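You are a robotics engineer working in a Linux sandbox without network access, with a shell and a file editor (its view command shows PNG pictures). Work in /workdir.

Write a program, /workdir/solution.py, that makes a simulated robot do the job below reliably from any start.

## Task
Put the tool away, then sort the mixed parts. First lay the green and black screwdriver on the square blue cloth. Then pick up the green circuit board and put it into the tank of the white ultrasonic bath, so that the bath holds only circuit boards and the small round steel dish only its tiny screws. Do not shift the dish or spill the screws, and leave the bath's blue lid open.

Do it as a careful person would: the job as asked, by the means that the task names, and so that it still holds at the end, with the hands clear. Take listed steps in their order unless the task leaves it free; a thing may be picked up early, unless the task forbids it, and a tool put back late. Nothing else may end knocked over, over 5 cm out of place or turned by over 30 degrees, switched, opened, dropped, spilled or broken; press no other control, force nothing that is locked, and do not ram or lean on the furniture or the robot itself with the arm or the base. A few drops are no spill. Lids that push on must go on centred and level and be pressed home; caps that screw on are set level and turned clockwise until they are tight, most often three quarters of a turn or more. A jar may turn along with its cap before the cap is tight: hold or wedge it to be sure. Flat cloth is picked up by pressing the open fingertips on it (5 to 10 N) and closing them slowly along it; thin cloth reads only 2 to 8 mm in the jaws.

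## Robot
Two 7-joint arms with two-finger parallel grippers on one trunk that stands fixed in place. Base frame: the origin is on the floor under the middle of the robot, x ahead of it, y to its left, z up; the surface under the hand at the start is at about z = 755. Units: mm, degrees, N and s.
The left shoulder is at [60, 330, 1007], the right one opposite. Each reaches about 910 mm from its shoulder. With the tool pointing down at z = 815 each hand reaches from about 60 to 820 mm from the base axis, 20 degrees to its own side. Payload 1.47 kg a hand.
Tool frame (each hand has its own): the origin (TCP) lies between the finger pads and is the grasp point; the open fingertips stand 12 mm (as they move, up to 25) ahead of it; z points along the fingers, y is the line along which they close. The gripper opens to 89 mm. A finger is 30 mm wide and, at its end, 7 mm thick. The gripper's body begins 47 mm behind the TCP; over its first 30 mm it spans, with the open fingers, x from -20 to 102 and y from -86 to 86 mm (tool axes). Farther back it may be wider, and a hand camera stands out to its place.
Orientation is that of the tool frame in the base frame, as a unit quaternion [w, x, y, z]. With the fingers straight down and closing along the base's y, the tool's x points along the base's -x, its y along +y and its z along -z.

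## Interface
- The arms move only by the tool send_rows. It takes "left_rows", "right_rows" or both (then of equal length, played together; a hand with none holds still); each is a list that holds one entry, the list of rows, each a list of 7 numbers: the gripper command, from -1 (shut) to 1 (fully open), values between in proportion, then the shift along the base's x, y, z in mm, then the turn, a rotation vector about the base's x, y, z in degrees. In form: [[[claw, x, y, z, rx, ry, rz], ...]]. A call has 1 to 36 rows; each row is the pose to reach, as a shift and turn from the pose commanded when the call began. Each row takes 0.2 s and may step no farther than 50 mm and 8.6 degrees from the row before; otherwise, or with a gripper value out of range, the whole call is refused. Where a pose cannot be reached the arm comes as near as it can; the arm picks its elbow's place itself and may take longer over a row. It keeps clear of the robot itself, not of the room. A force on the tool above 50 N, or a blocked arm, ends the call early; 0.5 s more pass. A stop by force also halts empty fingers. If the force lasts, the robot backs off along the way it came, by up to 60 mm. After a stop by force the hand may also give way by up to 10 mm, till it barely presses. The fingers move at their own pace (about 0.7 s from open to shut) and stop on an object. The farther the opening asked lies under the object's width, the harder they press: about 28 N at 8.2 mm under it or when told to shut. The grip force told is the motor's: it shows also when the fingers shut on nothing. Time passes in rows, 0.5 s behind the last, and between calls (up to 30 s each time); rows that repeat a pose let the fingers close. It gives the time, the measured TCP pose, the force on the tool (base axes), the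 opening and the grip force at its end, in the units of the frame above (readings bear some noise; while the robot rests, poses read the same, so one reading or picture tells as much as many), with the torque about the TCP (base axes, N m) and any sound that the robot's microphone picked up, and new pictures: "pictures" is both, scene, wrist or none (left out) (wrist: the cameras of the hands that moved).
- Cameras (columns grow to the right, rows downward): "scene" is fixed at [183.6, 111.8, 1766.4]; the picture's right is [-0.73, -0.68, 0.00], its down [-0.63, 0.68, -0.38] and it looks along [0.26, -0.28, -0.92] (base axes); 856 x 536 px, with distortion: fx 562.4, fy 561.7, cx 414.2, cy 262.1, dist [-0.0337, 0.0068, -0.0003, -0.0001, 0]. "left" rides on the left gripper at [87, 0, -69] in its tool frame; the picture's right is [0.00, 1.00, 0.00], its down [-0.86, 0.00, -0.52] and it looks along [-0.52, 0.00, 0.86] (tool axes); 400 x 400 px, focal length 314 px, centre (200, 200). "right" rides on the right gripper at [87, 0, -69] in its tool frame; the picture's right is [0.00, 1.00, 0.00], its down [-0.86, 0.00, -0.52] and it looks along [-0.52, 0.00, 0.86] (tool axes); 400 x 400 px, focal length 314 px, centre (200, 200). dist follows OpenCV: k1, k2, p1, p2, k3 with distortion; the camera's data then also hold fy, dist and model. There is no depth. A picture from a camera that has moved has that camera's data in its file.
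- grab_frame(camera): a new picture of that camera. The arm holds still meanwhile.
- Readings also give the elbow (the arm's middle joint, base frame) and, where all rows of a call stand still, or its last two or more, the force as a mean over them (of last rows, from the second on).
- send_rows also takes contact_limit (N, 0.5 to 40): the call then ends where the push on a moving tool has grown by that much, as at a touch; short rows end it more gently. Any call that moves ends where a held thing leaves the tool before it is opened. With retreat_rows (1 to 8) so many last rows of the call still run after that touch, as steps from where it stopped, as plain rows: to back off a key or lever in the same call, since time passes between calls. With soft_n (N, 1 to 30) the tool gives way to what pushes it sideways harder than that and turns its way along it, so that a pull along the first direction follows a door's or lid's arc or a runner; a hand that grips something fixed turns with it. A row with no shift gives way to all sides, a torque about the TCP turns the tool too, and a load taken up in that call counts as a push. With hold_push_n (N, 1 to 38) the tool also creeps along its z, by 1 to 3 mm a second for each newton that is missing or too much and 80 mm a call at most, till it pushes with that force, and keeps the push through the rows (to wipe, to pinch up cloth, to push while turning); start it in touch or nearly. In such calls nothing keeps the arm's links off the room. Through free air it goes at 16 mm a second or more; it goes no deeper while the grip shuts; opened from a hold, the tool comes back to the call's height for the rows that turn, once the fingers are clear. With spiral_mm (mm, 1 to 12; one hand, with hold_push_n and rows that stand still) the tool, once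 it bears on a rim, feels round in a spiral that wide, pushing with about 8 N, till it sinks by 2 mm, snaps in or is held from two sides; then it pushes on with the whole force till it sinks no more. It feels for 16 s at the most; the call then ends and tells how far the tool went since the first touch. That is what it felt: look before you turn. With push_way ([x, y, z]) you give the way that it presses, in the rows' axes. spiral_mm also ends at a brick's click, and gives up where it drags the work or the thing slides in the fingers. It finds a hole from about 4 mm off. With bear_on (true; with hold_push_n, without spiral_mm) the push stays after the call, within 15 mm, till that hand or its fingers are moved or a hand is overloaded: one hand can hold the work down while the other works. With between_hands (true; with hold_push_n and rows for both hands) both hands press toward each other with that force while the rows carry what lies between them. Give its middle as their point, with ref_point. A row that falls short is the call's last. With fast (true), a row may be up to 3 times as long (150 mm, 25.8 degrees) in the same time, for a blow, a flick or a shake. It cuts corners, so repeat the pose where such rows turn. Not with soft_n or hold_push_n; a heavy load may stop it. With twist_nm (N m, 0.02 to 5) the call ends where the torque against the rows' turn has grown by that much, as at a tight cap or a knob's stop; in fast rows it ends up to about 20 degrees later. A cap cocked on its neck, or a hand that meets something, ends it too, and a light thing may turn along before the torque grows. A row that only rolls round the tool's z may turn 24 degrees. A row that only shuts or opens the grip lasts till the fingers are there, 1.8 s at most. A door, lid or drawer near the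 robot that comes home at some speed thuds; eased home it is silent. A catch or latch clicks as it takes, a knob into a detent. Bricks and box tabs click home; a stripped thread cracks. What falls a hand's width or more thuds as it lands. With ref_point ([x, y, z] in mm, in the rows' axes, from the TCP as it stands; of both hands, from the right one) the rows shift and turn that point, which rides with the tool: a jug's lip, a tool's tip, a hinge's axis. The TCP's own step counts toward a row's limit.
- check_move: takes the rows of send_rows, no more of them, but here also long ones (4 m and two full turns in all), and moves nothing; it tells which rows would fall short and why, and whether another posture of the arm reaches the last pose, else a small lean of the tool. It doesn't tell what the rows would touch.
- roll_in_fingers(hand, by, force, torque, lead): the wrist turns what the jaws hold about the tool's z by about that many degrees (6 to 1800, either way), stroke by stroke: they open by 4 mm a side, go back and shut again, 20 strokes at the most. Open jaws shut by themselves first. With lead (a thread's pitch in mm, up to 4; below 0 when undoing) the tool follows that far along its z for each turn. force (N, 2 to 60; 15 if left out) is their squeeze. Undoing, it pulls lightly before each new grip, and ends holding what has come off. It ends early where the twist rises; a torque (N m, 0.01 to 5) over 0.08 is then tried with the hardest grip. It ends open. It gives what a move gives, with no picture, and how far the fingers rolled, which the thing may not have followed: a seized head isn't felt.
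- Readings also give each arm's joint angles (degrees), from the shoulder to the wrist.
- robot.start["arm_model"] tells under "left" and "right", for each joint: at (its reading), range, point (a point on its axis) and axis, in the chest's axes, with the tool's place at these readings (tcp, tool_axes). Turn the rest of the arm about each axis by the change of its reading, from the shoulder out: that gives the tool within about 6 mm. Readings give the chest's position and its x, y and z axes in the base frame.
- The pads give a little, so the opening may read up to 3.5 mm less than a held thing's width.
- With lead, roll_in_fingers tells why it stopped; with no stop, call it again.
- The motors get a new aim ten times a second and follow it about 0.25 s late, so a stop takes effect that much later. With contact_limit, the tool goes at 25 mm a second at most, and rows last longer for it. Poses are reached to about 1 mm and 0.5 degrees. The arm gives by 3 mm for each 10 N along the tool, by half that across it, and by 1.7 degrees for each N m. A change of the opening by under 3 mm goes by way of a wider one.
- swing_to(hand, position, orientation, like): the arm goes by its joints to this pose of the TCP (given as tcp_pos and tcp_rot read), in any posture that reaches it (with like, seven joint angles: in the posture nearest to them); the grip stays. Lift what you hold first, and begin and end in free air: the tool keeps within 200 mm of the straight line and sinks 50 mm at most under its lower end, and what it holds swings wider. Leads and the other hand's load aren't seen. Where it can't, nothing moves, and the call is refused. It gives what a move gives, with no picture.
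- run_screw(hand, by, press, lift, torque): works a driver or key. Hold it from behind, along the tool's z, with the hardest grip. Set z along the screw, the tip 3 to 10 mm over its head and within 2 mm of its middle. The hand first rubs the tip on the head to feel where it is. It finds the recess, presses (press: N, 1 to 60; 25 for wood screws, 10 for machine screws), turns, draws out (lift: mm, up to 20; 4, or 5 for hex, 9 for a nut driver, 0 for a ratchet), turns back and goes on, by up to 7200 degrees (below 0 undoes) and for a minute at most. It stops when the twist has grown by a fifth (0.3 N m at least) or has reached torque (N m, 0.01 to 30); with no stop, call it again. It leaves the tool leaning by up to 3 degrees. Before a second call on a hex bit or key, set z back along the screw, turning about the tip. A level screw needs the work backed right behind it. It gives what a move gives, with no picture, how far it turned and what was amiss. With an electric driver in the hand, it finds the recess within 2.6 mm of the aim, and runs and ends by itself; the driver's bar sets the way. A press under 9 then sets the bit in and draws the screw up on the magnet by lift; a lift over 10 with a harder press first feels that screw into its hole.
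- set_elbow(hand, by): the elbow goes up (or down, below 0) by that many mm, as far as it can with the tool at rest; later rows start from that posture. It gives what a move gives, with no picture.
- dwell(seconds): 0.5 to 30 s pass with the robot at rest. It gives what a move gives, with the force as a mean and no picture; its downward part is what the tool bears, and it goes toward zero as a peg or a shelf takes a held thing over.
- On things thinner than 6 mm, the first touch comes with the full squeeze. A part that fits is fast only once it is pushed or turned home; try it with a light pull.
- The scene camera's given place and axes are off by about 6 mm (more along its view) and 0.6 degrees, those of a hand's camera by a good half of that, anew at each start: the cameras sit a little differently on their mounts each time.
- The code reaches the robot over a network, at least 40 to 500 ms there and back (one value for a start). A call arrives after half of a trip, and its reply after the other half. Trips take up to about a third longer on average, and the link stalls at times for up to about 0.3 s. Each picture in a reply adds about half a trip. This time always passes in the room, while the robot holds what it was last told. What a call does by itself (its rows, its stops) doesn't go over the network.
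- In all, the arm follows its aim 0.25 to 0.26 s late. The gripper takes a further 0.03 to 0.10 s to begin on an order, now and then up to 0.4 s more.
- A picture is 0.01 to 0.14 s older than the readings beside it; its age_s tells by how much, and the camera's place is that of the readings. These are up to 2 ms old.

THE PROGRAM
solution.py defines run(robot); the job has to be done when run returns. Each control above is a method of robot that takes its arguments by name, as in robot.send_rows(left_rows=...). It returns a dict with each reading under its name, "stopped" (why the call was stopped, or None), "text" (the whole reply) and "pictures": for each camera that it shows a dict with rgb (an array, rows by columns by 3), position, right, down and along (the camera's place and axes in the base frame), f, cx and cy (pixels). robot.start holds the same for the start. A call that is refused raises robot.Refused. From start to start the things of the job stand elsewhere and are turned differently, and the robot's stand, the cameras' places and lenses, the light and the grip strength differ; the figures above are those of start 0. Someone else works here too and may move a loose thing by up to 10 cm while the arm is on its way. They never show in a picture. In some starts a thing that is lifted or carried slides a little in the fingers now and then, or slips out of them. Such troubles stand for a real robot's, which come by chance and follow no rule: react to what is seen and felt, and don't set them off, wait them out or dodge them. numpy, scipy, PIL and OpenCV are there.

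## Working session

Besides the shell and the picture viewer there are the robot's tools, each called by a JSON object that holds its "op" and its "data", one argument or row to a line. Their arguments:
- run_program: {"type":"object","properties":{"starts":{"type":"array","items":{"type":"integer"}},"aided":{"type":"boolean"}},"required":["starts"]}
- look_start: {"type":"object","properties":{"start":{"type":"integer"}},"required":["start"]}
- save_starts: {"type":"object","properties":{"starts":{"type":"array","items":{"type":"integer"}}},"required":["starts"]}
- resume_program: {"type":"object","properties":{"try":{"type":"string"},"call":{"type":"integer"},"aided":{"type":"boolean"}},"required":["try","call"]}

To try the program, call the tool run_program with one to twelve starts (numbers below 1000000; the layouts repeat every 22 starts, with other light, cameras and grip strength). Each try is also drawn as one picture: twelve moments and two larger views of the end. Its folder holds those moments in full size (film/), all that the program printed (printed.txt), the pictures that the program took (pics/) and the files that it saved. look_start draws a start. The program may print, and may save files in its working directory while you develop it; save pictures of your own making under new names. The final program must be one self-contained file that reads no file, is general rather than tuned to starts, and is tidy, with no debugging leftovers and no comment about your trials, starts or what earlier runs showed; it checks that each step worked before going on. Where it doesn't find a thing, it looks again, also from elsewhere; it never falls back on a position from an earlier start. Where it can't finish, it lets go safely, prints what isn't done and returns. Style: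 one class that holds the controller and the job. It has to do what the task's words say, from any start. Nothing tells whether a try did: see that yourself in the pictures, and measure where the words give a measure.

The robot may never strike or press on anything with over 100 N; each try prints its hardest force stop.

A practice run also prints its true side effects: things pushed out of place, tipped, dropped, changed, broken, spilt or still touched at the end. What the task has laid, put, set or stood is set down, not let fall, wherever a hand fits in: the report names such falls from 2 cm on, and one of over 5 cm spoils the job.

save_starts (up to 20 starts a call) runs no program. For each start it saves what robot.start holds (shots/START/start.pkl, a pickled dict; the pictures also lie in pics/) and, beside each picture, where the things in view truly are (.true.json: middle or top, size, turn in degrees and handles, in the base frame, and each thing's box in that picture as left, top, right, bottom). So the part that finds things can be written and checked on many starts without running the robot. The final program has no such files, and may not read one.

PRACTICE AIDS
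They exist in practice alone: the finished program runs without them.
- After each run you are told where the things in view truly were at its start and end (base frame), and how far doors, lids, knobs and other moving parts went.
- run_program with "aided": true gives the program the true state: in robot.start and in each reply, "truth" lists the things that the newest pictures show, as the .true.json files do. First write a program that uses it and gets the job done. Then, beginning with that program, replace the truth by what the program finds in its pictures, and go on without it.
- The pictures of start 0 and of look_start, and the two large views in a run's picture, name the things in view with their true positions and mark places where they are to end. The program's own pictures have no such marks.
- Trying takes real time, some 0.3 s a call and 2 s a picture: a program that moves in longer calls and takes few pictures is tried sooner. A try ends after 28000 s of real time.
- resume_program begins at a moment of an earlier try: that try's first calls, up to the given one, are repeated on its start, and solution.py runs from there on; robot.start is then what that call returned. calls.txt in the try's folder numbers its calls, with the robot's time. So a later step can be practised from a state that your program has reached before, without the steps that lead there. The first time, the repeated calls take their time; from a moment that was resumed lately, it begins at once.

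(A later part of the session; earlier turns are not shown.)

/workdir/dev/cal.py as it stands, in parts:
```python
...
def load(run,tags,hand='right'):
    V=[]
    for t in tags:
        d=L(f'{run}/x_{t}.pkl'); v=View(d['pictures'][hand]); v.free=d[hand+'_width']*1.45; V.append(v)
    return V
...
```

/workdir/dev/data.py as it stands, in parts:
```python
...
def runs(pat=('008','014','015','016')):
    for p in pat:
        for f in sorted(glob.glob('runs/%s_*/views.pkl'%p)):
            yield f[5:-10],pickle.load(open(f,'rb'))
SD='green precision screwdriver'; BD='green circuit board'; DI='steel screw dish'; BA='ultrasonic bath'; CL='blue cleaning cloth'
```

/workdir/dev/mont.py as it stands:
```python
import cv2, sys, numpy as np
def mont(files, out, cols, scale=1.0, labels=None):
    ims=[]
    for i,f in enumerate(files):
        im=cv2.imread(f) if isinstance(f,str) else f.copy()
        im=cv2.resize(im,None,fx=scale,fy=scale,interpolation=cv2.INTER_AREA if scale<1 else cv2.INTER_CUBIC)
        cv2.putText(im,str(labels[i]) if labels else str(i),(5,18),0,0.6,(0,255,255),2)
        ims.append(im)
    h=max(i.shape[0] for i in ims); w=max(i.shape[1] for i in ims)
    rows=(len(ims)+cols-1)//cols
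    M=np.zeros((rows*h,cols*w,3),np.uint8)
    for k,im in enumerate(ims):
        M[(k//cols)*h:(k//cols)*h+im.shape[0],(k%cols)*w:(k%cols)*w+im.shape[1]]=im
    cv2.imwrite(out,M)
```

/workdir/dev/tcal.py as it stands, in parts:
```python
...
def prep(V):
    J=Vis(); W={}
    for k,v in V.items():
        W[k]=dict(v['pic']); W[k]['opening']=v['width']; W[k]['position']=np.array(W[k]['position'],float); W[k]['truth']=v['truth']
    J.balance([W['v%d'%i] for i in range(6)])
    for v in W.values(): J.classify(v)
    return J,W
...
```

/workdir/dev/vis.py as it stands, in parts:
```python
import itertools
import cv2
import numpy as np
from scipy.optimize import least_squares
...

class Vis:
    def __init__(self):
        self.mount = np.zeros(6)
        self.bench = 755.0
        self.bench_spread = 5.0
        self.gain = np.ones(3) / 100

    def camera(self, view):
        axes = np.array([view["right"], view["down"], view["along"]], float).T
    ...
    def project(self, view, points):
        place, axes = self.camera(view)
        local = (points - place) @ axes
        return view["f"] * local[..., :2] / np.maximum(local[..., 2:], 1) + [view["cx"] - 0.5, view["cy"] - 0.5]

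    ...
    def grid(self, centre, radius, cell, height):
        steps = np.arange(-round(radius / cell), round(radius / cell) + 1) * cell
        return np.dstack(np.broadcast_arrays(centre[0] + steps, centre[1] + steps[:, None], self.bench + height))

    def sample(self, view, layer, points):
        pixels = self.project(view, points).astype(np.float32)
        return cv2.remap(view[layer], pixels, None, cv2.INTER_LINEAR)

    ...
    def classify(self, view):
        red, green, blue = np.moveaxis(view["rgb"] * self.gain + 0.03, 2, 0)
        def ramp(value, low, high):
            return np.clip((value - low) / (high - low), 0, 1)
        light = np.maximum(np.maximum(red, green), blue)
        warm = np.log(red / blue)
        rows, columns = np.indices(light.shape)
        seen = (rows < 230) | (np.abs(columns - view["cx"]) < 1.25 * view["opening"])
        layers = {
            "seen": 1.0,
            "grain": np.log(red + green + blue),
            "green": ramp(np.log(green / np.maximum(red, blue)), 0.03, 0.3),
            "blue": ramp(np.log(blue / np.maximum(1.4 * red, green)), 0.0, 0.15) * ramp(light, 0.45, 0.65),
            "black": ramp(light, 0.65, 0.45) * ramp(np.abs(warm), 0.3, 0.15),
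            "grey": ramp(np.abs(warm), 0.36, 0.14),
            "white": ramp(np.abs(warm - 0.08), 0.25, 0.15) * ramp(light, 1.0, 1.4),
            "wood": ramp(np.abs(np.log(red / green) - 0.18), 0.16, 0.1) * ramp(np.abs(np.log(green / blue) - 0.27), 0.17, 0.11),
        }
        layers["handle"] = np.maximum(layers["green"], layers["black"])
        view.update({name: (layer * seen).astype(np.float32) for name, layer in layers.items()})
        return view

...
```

```bash
cd /workdir; cat dev/aided2.py; cat dev/tcal.py dev/data.py dev/vm.py
```

```text
import numpy as np, cv2, pickle
from scipy.spatial.transform import Rotation
CAMERA=np.array([87.,0,-69]); SHOULDER=np.array([60.,-330]); SAFE=1040
def U(a): return np.array([np.cos(np.radians(a)),np.sin(np.radians(a)),0])
def wrap(a,p=360): return (a+p/2)%p-p/2
def orient(h,l): return Rotation.from_euler('xyz',[180,-l,h],degrees=True)
def tip(w): return float(np.interp(w,[0,20,42,56,70,89],[24.4,25.2,23.9,21.7,18.4,12.2]))
SD='green precision screwdriver'; BD='green circuit board'; DI='steel screw dish'
class Lost(Exception): pass
class J:
    def __init__(s,robot):
        s.r=robot; s.last=robot.start; s.w=89; s.views={}; s.lines=[]; s.T={}; s.got(robot.start); s.aim=s.meas()
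    def note(s,*a): s.lines.append(' '.join(map(str,a)))
    def got(s,rep):
        s.last=rep
        t=rep.get('truth') or []
        if isinstance(t,dict): t=t.get('things',t)
        for x in t: s.T[x['name']]=x
    def rot(s):
        return Rotation.from_quat(np.roll(s.last['right_tcp_rot'],-1))
    def meas(s):
        x=s.rot().apply([1,0,0])
        return np.r_[s.last['right_tcp_pos'],np.degrees(np.arctan2(x[1],x[0])),np.degrees(np.arcsin(x[2]))]
    def rep(s,what,goal):
        e=s.meas()-goal; e[3]=wrap(e[3])
        s.note('%-6s t=%5.1f'%(what,s.last['time_s']),goal.round().astype(int),'err',e.round(1),'q',np.round(s.last['right_joint angles']).astype(int),'w',s.last['right_width'],'F',s.last['right_contact_force'],(s.last['stopped'] or '')[:70])
    def move(s,p=None,h=None,l=None,w=None,step=40,hold=0,**kw):
        goal=s.aim.copy()
        if p is not None: goal[:3]=p
        if h is not None: goal[3]=h
        if l is not None: goal[4]=l
        if w is not None: s.w=w
        d=goal-s.aim; n=max(1,int(np.ceil(max(np.linalg.norm(d[:3])/step,np.linalg.norm(d[3:])/8))))
        path=[s.aim+d*k/n for k in range(1,n+1)]+[goal]*hold
        while path:
            part,path=path[:20],path[20:]
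            back=orient(*s.aim[3:]).inv()
            rows=[[s.w/44.5-1,*map(float,q[:3]-s.aim[:3]),*map(float,(orient(*q[3:])*back).as_rotvec(degrees=True))] for q in part]
            s.got(s.r.send_rows(right_rows=[rows],**kw))
            if s.last['stopped']:
                m=s.meas(); m[3]=s.aim[3]+wrap(m[3]-s.aim[3])
                if not d[3:].any(): m[3:]=s.aim[3:]
                s.aim=m; break
            s.aim=part[-1]
        s.rep('move',goal)
        return not s.last['stopped']
    def settle(s,tol=.7):
        goal=s.aim.copy()
        for _ in range(3):
            e=goal[:3]-s.meas()[:3]
            if np.abs(e).max()<tol: break
            s.aim[:3]=goal[:3]-e; s.move(goal[:3],hold=2)
    def swing(s,p,h,l):
        az=np.degrees(np.arctan2(*(p[:2]-SHOULDER)[::-1]))
        like=[az,15,0,100,0,70,float(np.clip(wrap(az-h),-150,150))]
        s.got(s.r.swing_to(hand='right',position=list(map(float,p)),orientation=list(map(float,np.roll(orient(h,l).as_quat(),1))),like=like))
        s.aim=np.r_[p,h,l].astype(float); s.rep('swing',s.aim)
    def travel(s,p,h,l):
        p=np.array(p,float)
        if s.aim[2]<SAFE: s.move([*s.aim[:2],SAFE])
        s.swing(np.r_[p[:2],max(p[2],SAFE)],h,l)
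        s.move(p,hold=2)
    def view(s,tag):
        rep=s.r.grab_frame(camera='right')
        t=rep.get('truth') or []
        if isinstance(t,dict): t=t.get('things',t)
        for x in t: s.T[x['name']]=x
        s.views[tag]=dict(pic=rep['pictures']['right'],tcp=s.last['right_tcp_pos'],rot=s.last['right_tcp_rot'],width=s.last['right_width'],truth=dict(s.T))
    def eye(s,target,dist,h,l):
        r=orient(h,l); return np.array(target,float)-r.apply(CAMERA+dist*np.array([-.62,0,.78])*0+dist*np.array([-.43,0,.9]))
    def carry(s,name,*a,**k):
        s.move(*a,**k)
        if s.last['right_width']<(4 if name==SD else 57) or 'left the tool' in (s.last['stopped'] or ''):
            s.move(hold=3,pictures='both'); s.note('LOST',s.T[name]); print('LOST',name,s.aim.round(),s.T[name]['centre']); raise Lost
    def job(s):
        d=np.array([330,450,1100])-s.last['left_tcp_pos']
        s.got(s.r.send_rows(left_rows=[[[1,*map(float,d*k/10),0,0,0] for k in range(1,11)]]))
        for i,(x,y,h,l) in enumerate([(400,-250,-70,15),(660,-220,0,31),(660,80,30,31),(400,120,100,15),(420,-80,150,0),(420,-80,-20,10)]):
            s.travel(s.eye([x,y,755],420,h,l),h,l); s.view('v%d'%i)
        ba=np.array(s.T['ultrasonic bath']['centre']); cl=np.array(s.T['blue cleaning cloth']['centre'])
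        for attempt in range(3):
          try:
            sd=s.T[SD]
            for k in range(6):
                g=np.array(sd['centre'])-14*U(sd['yaw']); 
                h=(sd['yaw']-60)%180+60 if k==0 else s.aim[3]+wrap(sd['yaw']-s.aim[3],180)
                if k==0: s.travel([g[0],g[1],900],h,0)
                else: s.move([g[0],g[1],820],h,hold=2)
                s.view('s%d_%d'%(attempt,k)); n=s.T[SD]
                if n['centre']!=sd['centre']: s.note('MOVED',k,sd['centre'],n['centre'],n['yaw']); print('moved',k)
                elif k: break
                sd=n
            s.move([g[0],g[1],790],w=36); s.move(s.aim[:3]-[0,0,25],step=2,contact_limit=3); s.move(s.aim[:3]+[0,0,1.5],hold=1)
            s.carry(SD,w=0,hold=1); s.carry(SD,s.aim[:3]+[0,0,30],step=10,hold=1); s.view('sh%d'%attempt)
            q7=s.last['right_joint angles'][6]; h1=min((135+360*k for k in(-1,0,1)),key=lambda a:abs(q7-(a-s.aim[3])))
            p=cl-14*U(sd['yaw']+h1-s.aim[3])
            s.carry(SD,[p[0]-140,p[1],810],h1,step=25); s.carry(SD,[p[0],p[1],810],step=25,hold=1); s.view('sc%d'%attempt)
            s.carry(SD,[p[0],p[1],770],step=2,contact_limit=2)
            s.move(s.aim[:3]+[0,0,.5],w=18,hold=4); s.move([p[0],p[1],830],step=10); s.move([p[0],p[1],960],w=89,hold=2); s.view('sr')
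            break
          except Lost:
            s.move(s.aim[:3]+[0,0,150],w=89,hold=2); s.view('sl%d'%attempt)
        for i,(h,l,dx) in enumerate([(0,31,0),(0,50,0),(35,40,0)]):
            s.travel(s.eye(ba+[0,0,55],280,h,l),h,l); s.view('b%d'%i)
        try:
            bd=s.T[BD]; di=np.array(s.T[DI]['centre']); h=bd['yaw']-90; g=di+32*U(h)
            for i,(dh,l,dist) in enumerate([(120,0,220),(-100,10,220),(40,25,220),(0,25,180)]):
                p=s.eye(di,dist,h+dh,l)
                if i==0: s.travel(p,h+dh,l)
                else: s.move(p,h+dh,l,hold=2)
                s.view('d%d'%i)
            s.move([g[0],g[1],815],h,0,w=78,hold=2); s.settle(); s.view('d4')
            if s.T[BD]['centre']!=bd['centre']: print('BOARD MOVED',s.T[BD]); raise Lost
            z=759+tip(62)
            s.move([g[0],g[1],z],step=4,hold=2); s.settle(); s.view('d5')
            s.carry(BD,w=50,hold=2); s.carry(BD,s.aim[:3]+[0,0,2.5],step=2); s.carry(BD,s.aim[:3]+18*U(h),step=4); s.carry(BD,s.aim[:3]-[0,0,2],step=1,hold=1); s.view('r0')
            s.move(w=74,hold=3); s.view('r1'); s.note(s.T[BD],s.T[DI])
            s.move([g[0],g[1],z],step=4,hold=2); s.settle(); s.view('r2')
            s.carry(BD,w=50,hold=2); s.carry(BD,s.aim[:3]+[0,0,15],step=4); s.carry(BD,s.aim[:3]+[0,0,8],hold=2); s.view('dh')
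            s.carry(BD,[ba[0]-190,ba[1]+40,804],0,step=20)
            lean=28; x=ba[0]+4; yy=ba[1]-6
            s.carry(BD,[x-130,yy,925],0,lean,step=20)
            s.carry(BD,[x-10,yy,920],step=20,hold=1); s.view('t0')
            s.carry(BD,[x,yy,865],step=8,contact_limit=4)
            s.carry(BD,[x,yy,825],step=1.5,contact_limit=2); s.view('t1')
            s.move(s.aim[:3]+[0,0,1.5])
            s.move(w=66,hold=2)
            s.move([x-25,yy,920],step=8,contact_limit=8); s.view('t2')
            s.travel(s.eye(ba+[0,0,55],280,0,31),0,31); s.move(w=89,hold=3); s.view('t3')
            s.note(s.T[BD],ba)
            s.travel(s.eye(di,260,h,25),h,25); s.view('e0')
        except Lost: pass
def run(robot):
    j=J(robot)
    try: j.job()
    finally:
        open('log.txt','w').write('\n'.join(j.lines)+'\n'); pickle.dump(j.views,open('views.pkl','wb'))
import sys,time; sys.path.insert(0,'dev')
from data import *; from vis import *
def prep(V):
    J=Vis(); W={}
    for k,v in V.items():
        W[k]=dict(v['pic']); W[k]['opening']=v['width']; W[k]['position']=np.array(W[k]['position'],float); W[k]['truth']=v['truth']
    J.balance([W['v%d'%i] for i in range(6)])
    for v in W.values(): J.classify(v)
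    return J,W
if __name__=='__main__':
  np.set_printoptions(suppress=True,linewidth=200)
  out={}
  for n,V in runs():
    J,W=prep(V); t=time.time(); J.bench_spread=.3
    r=J.calibrate([W['v%d'%i] for i in range(6)]); m1=np.r_[J.mount,J.bench]; t1=time.time()-t
    J.bench=755.; r2=J.calibrate([W['v%d'%i] for i in range(6)]+[W['d%d'%i] for i in range(4)],(5,3)); m2=np.r_[J.mount,J.bench]
    out[n]=(m1,m2)
    print(n,'f',W['v0']['f'],m1.round(1),r[:2],round(r[2],1),'%.1fs'%t1,'|',m2.round(1),r2[:2],round(r2[2],1),flush=True)
  pickle.dump(out,open('dev/mounts.pkl','wb'))
import pickle,glob,numpy as np
def runs(pat=('008','014','015','016')):
    for p in pat:
        for f in sorted(glob.glob('runs/%s_*/views.pkl'%p)):
            yield f[5:-10],pickle.load(open(f,'rb'))
SD='green precision screwdriver'; BD='green circuit board'; DI='steel screw dish'; BA='ultrasonic bath'; CL='blue cleaning cloth'
import sys,pickle; sys.path.insert(0,'dev')
from mont import mont
V=pickle.load(open(sys.argv[1]+'/views.pkl','rb'))
ks=[k for k in V if len(sys.argv)<3 or any(k.startswith(a) for a in sys.argv[2:])]
mont([V[k]['pic']['rgb'][:,:,::-1] for k in ks],'dev/m1.png',5,0.85 if len(ks)>10 else 1,ks)
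```

```bash
cd /workdir; cat dev/mont.py; python dev/vm.py runs/016_start64 v b d; python - <<'E'
import sys; sys.path.insert(0,'dev')
from data import *
n,V=next(runs(('016',)))
for k,v in V['v5']['truth'].items(): print(k,{a:b for a,b in v.items() if a not in('name','box')})
print(V['v0']['pic'].keys())
E
```

```text
import cv2, sys, numpy as np
def mont(files, out, cols, scale=1.0, labels=None):
    ims=[]
    for i,f in enumerate(files):
        im=cv2.imread(f) if isinstance(f,str) else f.copy()
        im=cv2.resize(im,None,fx=scale,fy=scale,interpolation=cv2.INTER_AREA if scale<1 else cv2.INTER_CUBIC)
        cv2.putText(im,str(labels[i]) if labels else str(i),(5,18),0,0.6,(0,255,255),2)
        ims.append(im)
    h=max(i.shape[0] for i in ims); w=max(i.shape[1] for i in ims)
    rows=(len(ims)+cols-1)//cols
    M=np.zeros((rows*h,cols*w,3),np.uint8)
    for k,im in enumerate(ims):
        M[(k//cols)*h:(k//cols)*h+im.shape[0],(k%cols)*w:(k%cols)*w+im.shape[1]]=im
    cv2.imwrite(out,M)
green precision screwdriver {'centre': [495.0, -130.0, 761.0], 'size': [127.0, 12.0, 12.0], 'yaw': -80.0, 'tilt': 0, 'foot_top_z': [755.0, 767.0]}
blue cleaning cloth {'centre': [622.0, -57.0, 756.0], 'corners': [[550.0, 17.0, 756.0], [551.0, -131.0, 756.0], [698.0, -133.0, 757.0], [697.0, 14.0, 756.0]], 'top_z': 758.0}
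green circuit board {'centre': [482.0, 135.0, 772.0], 'size': [62.0, 42.0, 3.0], 'yaw': 141.0, 'tilt': 0, 'foot_top_z': [770.0, 773.0]}
ultrasonic bath {'centre': [800.0, 10.0, 810.0], 'size': [185.0, 135.0, 110.0], 'yaw': -90.0, 'tilt': 0, 'foot_top_z': [755.0, 865.0]}
steel screw dish {'centre': [480.0, 130.0, 763.0], 'size': [68.0, 66.0, 15.0], 'yaw': 90.0, 'tilt': 0, 'foot_top_z': [755.0, 770.0]}
blue bottle cap {'centre': [645.0, -185.0, 938.0], 'size': [34.0, 34.0, 16.0], 'yaw': -90.0, 'tilt': 0, 'foot_top_z': [930.0, 946.0]}
test button {'centre': [600.0, 240.0, 775.0], 'handles': [[600.0, 240.0, 778.0]], 'moves': 'slides', 'axis': [0.0, 0.0, -1.0], 'now': -0.0, 'shut_open': [0.0, 2.0]}
battery tester {'centre': [620.0, 200.0, 782.0], 'size': [150.0, 100.0, 55.0], 'yaw': -90.0, 'tilt': 0, 'foot_top_z': [755.0, 810.0]}
distilled water bottle {'centre': [645.0, -185.0, 849.0], 'size': [66.0, 66.0, 188.0], 'yaw': -90.0, 'tilt': 0, 'foot_top_z': [755.0, 943.0]}
press lid {'centre': [639.0, 515.0, 790.0], 'handles': [[602.0, 515.0, 824.0]], 'moves': 'turns', 'axis': [0.0, 1.0, 0.0], 'pivot': [687.0, 515.0, 792.0], 'now': -4.0, 'shut_open': [0.0, 110.0]}
yellow mask brush {'centre': [563.0, -219.0, 758.0], 'size': [137.0, 7.0, 7.0], 'yaw': -92.0, 'tilt': 1, 'foot_top_z': [754.0, 763.0]}
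solder mask tin {'centre': [610.0, -280.0, 764.0], 'size': [50.0, 50.0, 18.0], 'yaw': -90.0, 'tilt': 0, 'foot_top_z': [755.0, 773.0]}
uv start button {'centre': [800.0, -290.0, 895.0], 'handles': [[800.0, -290.0, 898.0]], 'moves': 'slides', 'axis': [0.0, 0.0, -1.0], 'now': -0.0, 'shut_open': [0.0, 2.0]}
uv curing lamp {'centre': [800.0, -220.0, 825.0], 'size': [200.0, 140.0, 140.0], 'yaw': -90.0, 'tilt': 0, 'foot_top_z': [755.0, 895.0]}
bath start button {'centre': [732.0, -45.0, 809.0], 'handles': [[729.0, -45.0, 809.0]], 'moves': 'slides', 'axis': [1.0, 0.0, 0.0], 'now': -0.0, 'shut_open': [0.0, 2.0]}
bath lid {'centre': [885.0, 10.0, 934.0], 'handles': [[923.0, 10.0, 973.0]], 'moves': 'turns', 'axis': [0.0, 1.0, 0.0], 'pivot': [866.0, 10.0, 868.0], 'now': 105.0, 'shut_open': [0.0, 105.0]}
blue circuit board {'centre': [800.0, 45.0, 810.0], 'size': [62.0, 42.0, 3.0], 'yaw': 90.0, 'tilt': 0, 'foot_top_z': [809.0, 812.0]}
heat switch {'centre': [722.0, 174.0, 790.0], 'handles': [[716.0, 174.0, 798.0]], 'moves': 'turns', 'axis': [0.0, 1.0, 0.0], 'pivot': [723.0, 174.0, 790.0], 'now': -12.0, 'shut_open': [-12.0, 12.0]}
screen warming plate {'centre': [800.0, 240.0, 798.0], 'size': [210.0, 150.0, 87.0], 'yaw': -90.0, 'tilt': 0, 'foot_top_z': [755.0, 842.0]}
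wireless charging pad {'centre': [630.0, 350.0, 770.0], 'size': [100.0, 120.0, 30.0], 'yaw': -90.0, 'tilt': 0, 'foot_top_z': [755.0, 784.0]}
dict_keys(['position', 'right', 'down', 'along', 'f', 'cx', 'cy', 'age_s', 'rgb'])
```

View /workdir/dev/m1.png

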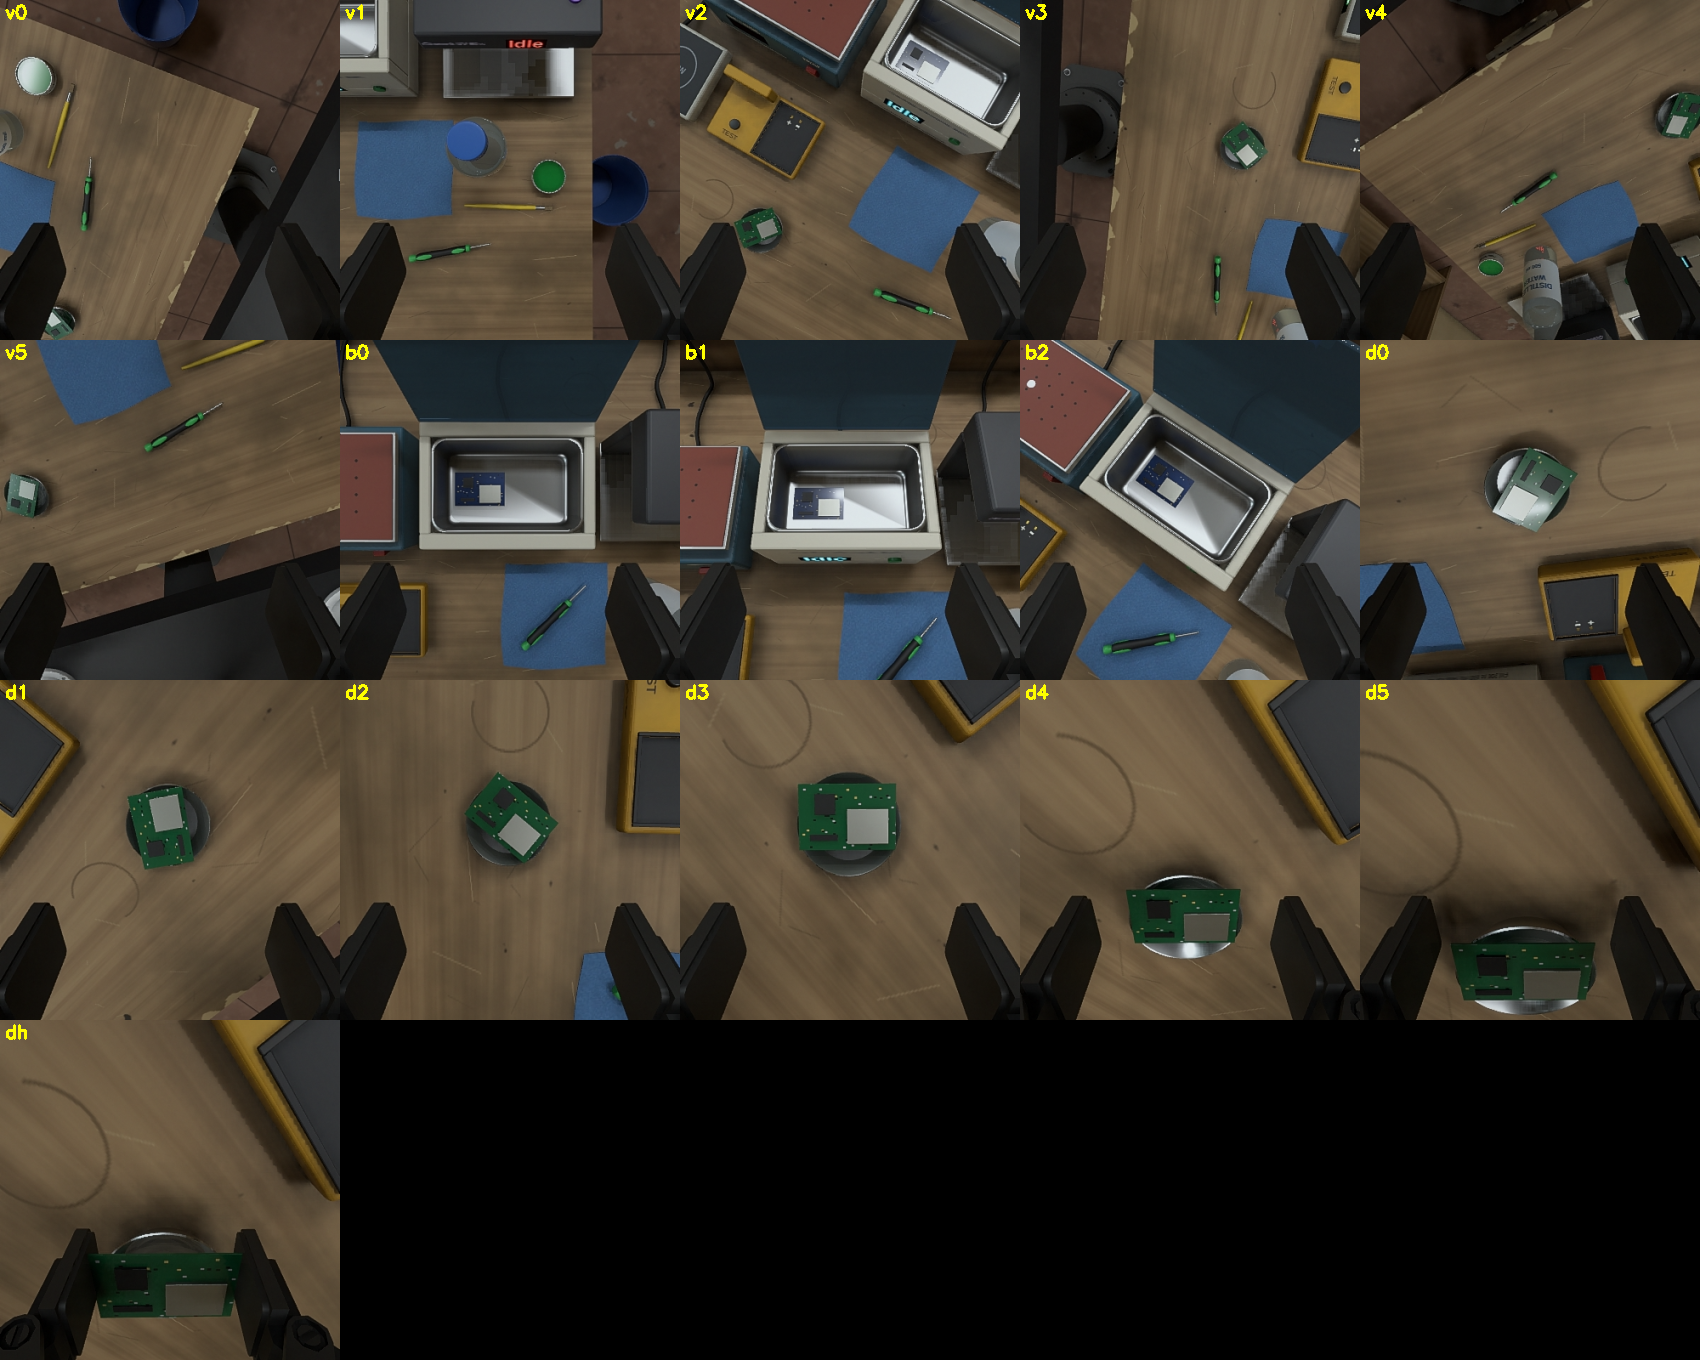

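View /workdir/start0/pics/000_scene.png

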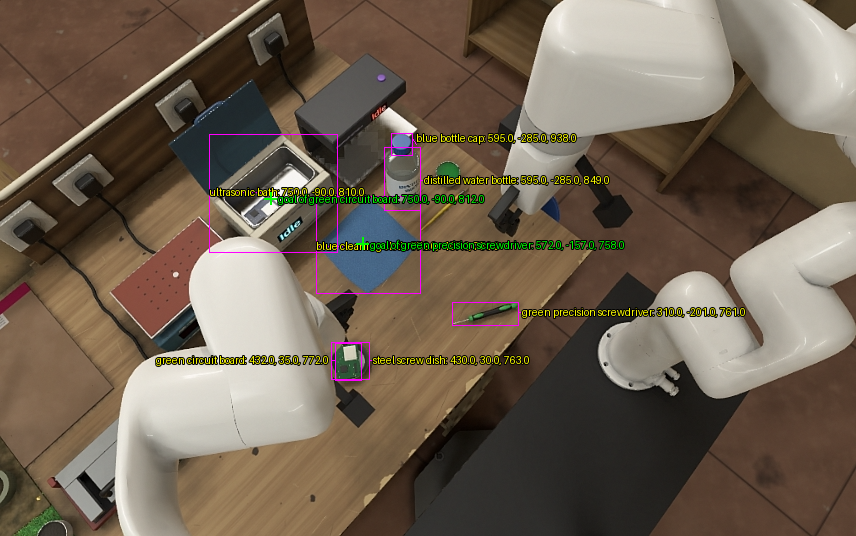

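```bash
cd /workdir; cat > dev/t3.py <<'E'
import sys; sys.path.insert(0,'dev')
from tcal import *
M=pickle.load(open('dev/mounts.pkl','rb'))
np.set_printoptions(suppress=True,linewidth=200,precision=2)
def col(J,v,pts):
    px=J.project(v,np.array(pts,float)).round().astype(int); ok=(px>=0).all(1)&(px<400).all(1)
    if not ok.any(): return None
    c=np.median(v['rgb'][px[ok,1],px[ok,0]]*J.gain+.03,0); return np.array([c.max(),np.log(c[0]/c[1]),np.log(c[1]/c[2])])
for n,V in runs():
    J,W=prep(V); J.mount=M[n][0][:6]; T=V['v5']['truth']
    b=np.array(T[BA]['centre']); c=np.array(T[CL]['centre']); ys=np.linspace(-70,70,30)
    fr=[[b[0]-62,b[1]+y,865] for y in ys]; lid=[[b[0]+75,b[1]+y,900] for y in ys]; wall=[[b[0]+42,b[1]+y,840] for y in ys]; floor=[[b[0],b[1]-30+y/4,810] for y in ys]
    cl=[[c[0]+y/2,c[1]+y/2,757] for y in ys]
    print(n[4:],'fr',col(J,W['b0'],fr),col(J,W['b1'],fr),col(J,W['v2'],fr),'lid',col(J,W['b0'],lid),'wall',col(J,W['b0'],wall),'floor',col(J,W['b0'],floor),'cl',col(J,W['v1'],cl))
E
python dev/t3.py
```

```text
start64 fr [2.09 0.   0.06] [ 2.36 -0.    0.06] [2.29 0.   0.05] lid [ 0.6  -0.33 -0.16] wall [ 0.44 -0.02  0.01] floor [ 1.25 -0.01  0.02] cl [ 1.54 -0.42 -0.33]
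start66 fr [1.88 0.03 0.06] [2.1  0.02 0.05] [1.92 0.02 0.05] lid [ 0.56 -0.3  -0.14] wall [ 0.45 -0.02 -0.09] floor [1.16 0.01 0.  ] cl [ 1.46 -0.39 -0.31]
start69 fr [2.2  0.01 0.07] [2.07 0.01 0.06] [2.33 0.01 0.05] lid [ 0.66 -0.29 -0.15] wall [0.49 0.01 0.02] floor [1.34 0.01 0.01] cl [ 1.43 -0.39 -0.32]
start73 fr [2.01 0.02 0.07] [2.07 0.01 0.07] [2.04 0.02 0.07] lid [ 0.64 -0.29 -0.15] wall [ 0.49 -0.02 -0.06] floor [1.25 0.   0.02] cl [ 1.36 -0.38 -0.32]
start67 fr [ 1.89 -0.    0.05] [ 2.19 -0.    0.04] [ 2.09 -0.01  0.03] lid [ 0.52 -0.35 -0.16] wall [ 0.34  0.01 -0.02] floor [ 1.16 -0.01  0.  ] cl [ 1.46 -0.41 -0.35]
start68 fr [1.99 0.02 0.07] [2.1  0.01 0.06] [2.21 0.01 0.05] lid [ 0.58 -0.29 -0.14] wall [0.41 0.01 0.02] floor [1.19 0.02 0.01] cl [ 1.58 -0.37 -0.33]
start74 fr [2.13 0.01 0.06] [2.23 0.01 0.05] [2.21 0.01 0.04] lid [ 0.63 -0.28 -0.17] wall [ 0.48 -0.01 -0.04] floor [ 1.3   0.01 -0.  ] cl [ 1.47 -0.38 -0.33]
start77 fr [1.97 0.01 0.08] [2.05 0.   0.06] [2.12 0.   0.06] lid [ 0.59 -0.31 -0.12] wall [ 0.41 -0.03  0.01] floor [ 1.18 -0.01  0.02] cl [ 1.5  -0.41 -0.31]
start79 fr [2.15 0.02 0.06] [2.16 0.01 0.06] [2.3  0.   0.06] lid [ 0.61 -0.29 -0.15] wall [ 0.43 -0.03 -0.01] floor [ 1.29 -0.    0.01] cl [ 1.47 -0.39 -0.32]
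start80 fr [1.86 0.01 0.05] [2.14 0.01 0.05] [2.13 0.01 0.05] lid [ 0.54 -0.33 -0.16] wall [ 0.41  0.02 -0.01] floor [ 1.13 -0.01  0.01] cl [ 1.44 -0.39 -0.33]
start81 fr [2.15 0.02 0.06] [2.06 0.01 0.06] [2.21 0.01 0.06] lid [ 0.62 -0.29 -0.14] wall [0.45 0.04 0.02] floor [1.28 0.01 0.01] cl [ 1.55 -0.38 -0.33]
start84 fr [2.11 0.01 0.07] [2.25 0.01 0.06] [2.25 0.01 0.07] lid [ 0.59 -0.32 -0.14] wall [ 0.5  -0.01 -0.06] floor [ 1.31 -0.    0.02] cl [ 1.41 -0.4  -0.31]
start85 fr [1.93 0.01 0.08] [1.94 0.01 0.07] [2.02 0.01 0.08] lid [ 0.58 -0.29 -0.13] wall [ 0.45 -0.04 -0.03] floor [ 1.17 -0.01  0.03] cl [ 1.52 -0.4  -0.3 ]
start87 fr [2.02 0.02 0.07] [2.13 0.01 0.06] [2.17 0.02 0.06] lid [ 0.6  -0.27 -0.14] wall [ 0.45 -0.01 -0.02] floor [1.23 0.01 0.01] cl [ 1.5  -0.38 -0.32]
start64 fr [2.05 0.01 0.05] [2.33 0.01 0.04] [2.31 0.01 0.04] lid [ 0.59 -0.32 -0.18] wall [ 0.42  0.   -0.01] floor [ 1.22 -0.    0.  ] cl [ 1.55 -0.4  -0.35]
start77 fr [2.13 0.02 0.06] [2.21 0.01 0.05] [2.12 0.01 0.05] lid [ 0.65 -0.28 -0.14] wall [ 0.48 -0.   -0.01] floor [1.27 0.   0.01] cl [ 1.5  -0.39 -0.31]
start81 fr [2.13 0.02 0.07] [2.05 0.01 0.07] [2.2  0.02 0.06] lid [ 0.62 -0.29 -0.14] wall [0.45 0.05 0.01] floor [1.28 0.01 0.01] cl [ 1.55 -0.37 -0.32]
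```

```bash
cd /workdir; python - <<'E'
s=open('dev/vis.py').read()
a=s.index('        layers = {'); b=s.index('        layers["handle"]')
s=s[:a]+'''        layers = {
            "seen": 1.0,
            "grain": np.log(red + green + blue),
            "green": ramp(np.log(green / np.maximum(red, blue)), 0.03, 0.3),
            "blue": ramp(warm, -0.3, -0.55) * ramp(light, 0.7, 1.0),
            "navy": ramp(warm, -0.15, -0.3) * ramp(light, 1.1, 0.9) * (blue > green),
            "black": ramp(light, 0.65, 0.45) * ramp(np.abs(warm), 0.3, 0.15),
            "grey": ramp(np.abs(warm), 0.36, 0.14),
            "white": ramp(np.abs(warm - 0.08), 0.2, 0.1) * ramp(light, 1.2, 1.7),
            "wood": ramp(np.abs(np.log(red / green) - 0.18), 0.16, 0.1) * ramp(np.abs(np.log(green / blue) - 0.27), 0.17, 0.11),
        }
'''+s[b:]
s=s.replace('''class Vis:''','''
Patch = namedtuple("Patch", "layer weight length width inner outer along", defaults=[0])
Thing = namedtuple("Thing", "name height symmetry patches")
Place = namedtuple("Place", "centre yaw score")
FULL = -999

SCREWDRIVER = Thing("screwdriver", 6, 360, [
    Patch("handle", 0.5, 96, 10, FULL, 0, -16), Patch("handle", -0.6, 96, 10, 2, 7, -16),
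    Patch("green", 0.15, 10, 8, FULL, 0, -58), Patch("green", 0.15, 8, 7, FULL, 0, 27), Patch("green", -0.3, 24, 8, FULL, 0, -12),
    Patch("grey", 0.2, 26, 2.5, FULL, 0, 48), Patch("handle", -0.2, 8, 10, FULL, 0, -70)])
CLOTH = Thing("cloth", 2, 90, [Patch("blue", 0.5, 148, 148, FULL, -15), Patch("blue", 0.5, 148, 148, -15, 0), Patch("blue", -0.5, 148, 148, 0, 15)])
BOARD = Thing("board", 16, 180, [Patch("green", 1, 62, 42, -4, 0), Patch("green", -1, 62, 42, 0, 4)])
DISH = Thing("dish", 15, 0, [Patch("wood", -1, 0, 0, 30.3, 33.3), Patch("wood", 1, 0, 0, 33.3, 36.3)])
BATH = Thing("bath", 110, 360, [Patch("white", 0.8, 135, 185, -11, 0), Patch("white", -0.4, 135, 185, 0, 10), Patch("white", -0.4, 135, 185, -30, -20), Patch("navy", 0.2, 30, 170, FULL, 0, 95)])


class Vis:''').replace('import itertools\n','import itertools\nfrom collections import namedtuple\n')
s+='''
    def plan(self, views, layer, points):
        """A layer on a level grid, as the mean of the views that show each cell."""
        total, count = (sum(self.sample(view, name, points) for view in views) for name in (layer, "seen"))
        return total / np.maximum(count, 0.5)

    def match(self, thing, views, centre, radius, cell, yaws):
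        extent = max(np.hypot(abs(patch.along) + patch.length / 2, patch.width / 2) + patch.outer for patch in thing.patches)
        half = int(extent / cell) + 1
        points = self.grid(centre, radius + half * cell, cell, thing.height)
        plans = {layer: self.plan(views, layer, points) for layer in {patch.layer for patch in thing.patches}}
        y, x = np.mgrid[-half:half + 1, -half:half + 1].astype(np.float32) * cell
        scores = []
        for yaw in yaws:
            cos, sin = np.cos(np.radians(yaw)), np.sin(np.radians(yaw))
            stencils = dict.fromkeys(plans, 0)
            for patch in thing.patches:
                u, v = np.abs(x * cos + y * sin - patch.along) - patch.length / 2, np.abs(y * cos - x * sin) - patch.width / 2
                distance = np.hypot(np.maximum(u, 0), np.maximum(v, 0)) + np.minimum(np.maximum(u, v), 0)
                area = np.clip((patch.outer - distance) / cell + 0.5, 0, 1) - np.clip((patch.inner - distance) / cell + 0.5, 0, 1)
                stencils[patch.layer] += patch.weight * area / area.sum()
            scores.append(sum(cv2.matchTemplate(plans[layer], stencils[layer].astype(np.float32), cv2.TM_CCORR) for layer in plans))
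        best, row, column = np.unravel_index(np.argmax(scores), np.shape(scores))
        return Place(points[row + half, column + half], yaws[best], scores[best][row, column])

    def locate(self, thing, views, centre, radius):
        size = max(patch.length for patch in thing.patches)
        rough = self.match(thing, views, centre, radius, 3, np.arange(0, max(thing.symmetry, 1), 6))
        return self.match(thing, views, rough.centre, 5, 1 if size > 100 else 0.5, rough.yaw + (np.arange(-5, 5.1, 1) if thing.symmetry else np.zeros(1)))
'''
open('dev/vis.py','w').write(s)
E
cat > dev/t4.py <<'E'
import sys; sys.path.insert(0,'dev')
from tcal import *
M=pickle.load(open('dev/mounts.pkl','rb'))
def wrap(a,p=360): return (a+p/2)%p-p/2
def rep(pl,t,sym,off=0):
    e=pl.centre[:2]-t['centre'][:2]; dy=wrap(pl.yaw-t.get('yaw',0)-off,sym) if sym else 0
    return '%5.1f %5.1f %4.0f° %.2f|'%(*e,dy,pl.score)
for n,V in runs():
    J,W=prep(V); J.mount=M[n][0][:6]; T=V['v5']['truth']; S=[W['v%d'%i] for i in range(6)]
    t=time.time(); o=''
    for th,nm,sym,off in [(SCREWDRIVER,SD,360,0),(CLOTH,CL,90,0),(BOARD,BD,180,0),(BATH,BA,360,90)]:
        o+=rep(J.locate(th,S,[550,-80],420),T[nm],sym,off)
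    o+=rep(J.locate(DISH,S,T[BD]['centre'],25),T[DI],0)
    print(n,o,'%.1fs'%(time.time()-t),flush=True)
E
python dev/t4.py
```

```text
008_start64   1.0   2.0    0° 0.79|  0.0   1.0    0° 0.91|  1.5   0.0    1° 0.52|  1.0   1.0    0° 0.40|  1.0   0.5    0° 0.60| 1.7s
014_start66  -2.0   0.0    0° 0.81| -2.0   2.0   -1° 0.93| -0.5   0.5    0° 0.44| -3.0   2.0    0° 0.52| -1.5   1.0    0° 0.49| 1.7s
014_start69   0.5   0.5    0° 0.87|  0.0   2.0   -1° 0.94|  1.5   1.5    0° 0.48|  2.0   3.0    1° 0.41|  0.0   1.5    0° 0.52| 1.5s
014_start73  -2.0  -1.0    0° 0.84| -2.0   1.0   -1° 0.93| -0.5  -0.5    0° 0.46| -3.0   1.0    0° 0.50| -1.5   0.0    0° 0.51| 1.5s
015_start67   1.0  -1.0    0° 0.84|  0.0   1.0   -1° 0.93|  1.5   0.0    0° 0.53|  2.0   1.0    0° 0.46|  0.5   0.5    0° 0.54| 1.4s
015_start68  -1.0   0.0    0° 0.80| -1.0   1.0    0° 0.92|  0.0   0.0    0° 0.53|  0.0   1.0    0° 0.45| -1.0   1.0    0° 0.55| 1.5s
015_start74  -0.5  -2.5    0° 0.84| -1.0  -2.0   -1° 0.94|  0.5  -2.5    0° 0.52|  0.0  -1.0    0° 0.44| -0.5  -2.0    0° 0.53| 1.4s
015_start77  -0.5  -1.5    0° 0.86| -1.0   0.0    0° 0.91|  0.0  -1.0    0° 0.51| -1.0   0.0    0° 0.67| -1.0  -0.5    0° 0.53| 1.5s
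015_start79   1.0   0.5   -1° 0.86| -1.0   1.0   -1° 0.93|  1.0   0.5    0° 0.54|  1.0   2.0    0° 0.40|  0.0   0.5    0° 0.51| 1.5s
015_start80  -1.0   0.0    0° 0.83| -1.0   0.0   -1° 0.94| -0.5  -0.5    0° 0.54|  0.0   0.0 -180° 0.43| -1.0   0.0    0° 0.57| 1.6s
015_start81   2.0  -2.5   -1° 0.84|  2.0  -1.0   -1° 0.94|  2.5  -1.5    1° 0.43|  2.0   0.0    0° 0.58|  1.5  -1.0    0° 0.50| 1.5s
015_start84  -2.5   3.0    0° 0.83| -2.0   1.0   -1° 0.92| -0.5   0.0    0° 0.55| -1.0   1.0    0° 0.60| -1.0   0.5    0° 0.57| 1.5s
015_start85  -0.5   1.0    0° 0.80| -2.0   1.0   -1° 0.93| -0.5   0.0    0° 0.55| -2.0   1.0    0° 0.59| -1.5   0.5    0° 0.56| 1.5s
015_start87   0.0   0.5    0° 0.81| -1.0   1.0   -1° 0.94|  0.0   0.0    0° 0.47| -2.0   2.0    0° 0.56| -1.0   0.5    0° 0.52| 1.5s
016_start64   1.0   2.0    0° 0.80|  0.0   1.0    0° 0.91|  1.0  -0.5    1° 0.49|  1.0   1.0    0° 0.40|  0.5   1.0    0° 0.57| 1.5s
016_start77  -0.5  -1.5    0° 0.86| -1.0   0.0   -1° 0.91|  0.0  -1.0    0° 0.50| -1.0   0.0    0° 0.67| -1.0  -0.5    0° 0.52| 1.5s
016_start81   2.5  -3.0   -1° 0.84|  2.0  -1.0   -1° 0.94|  2.5  -1.5    0° 0.43|  2.0   0.0    0° 0.58|  2.0  -1.0    0° 0.49| 1.5s
```

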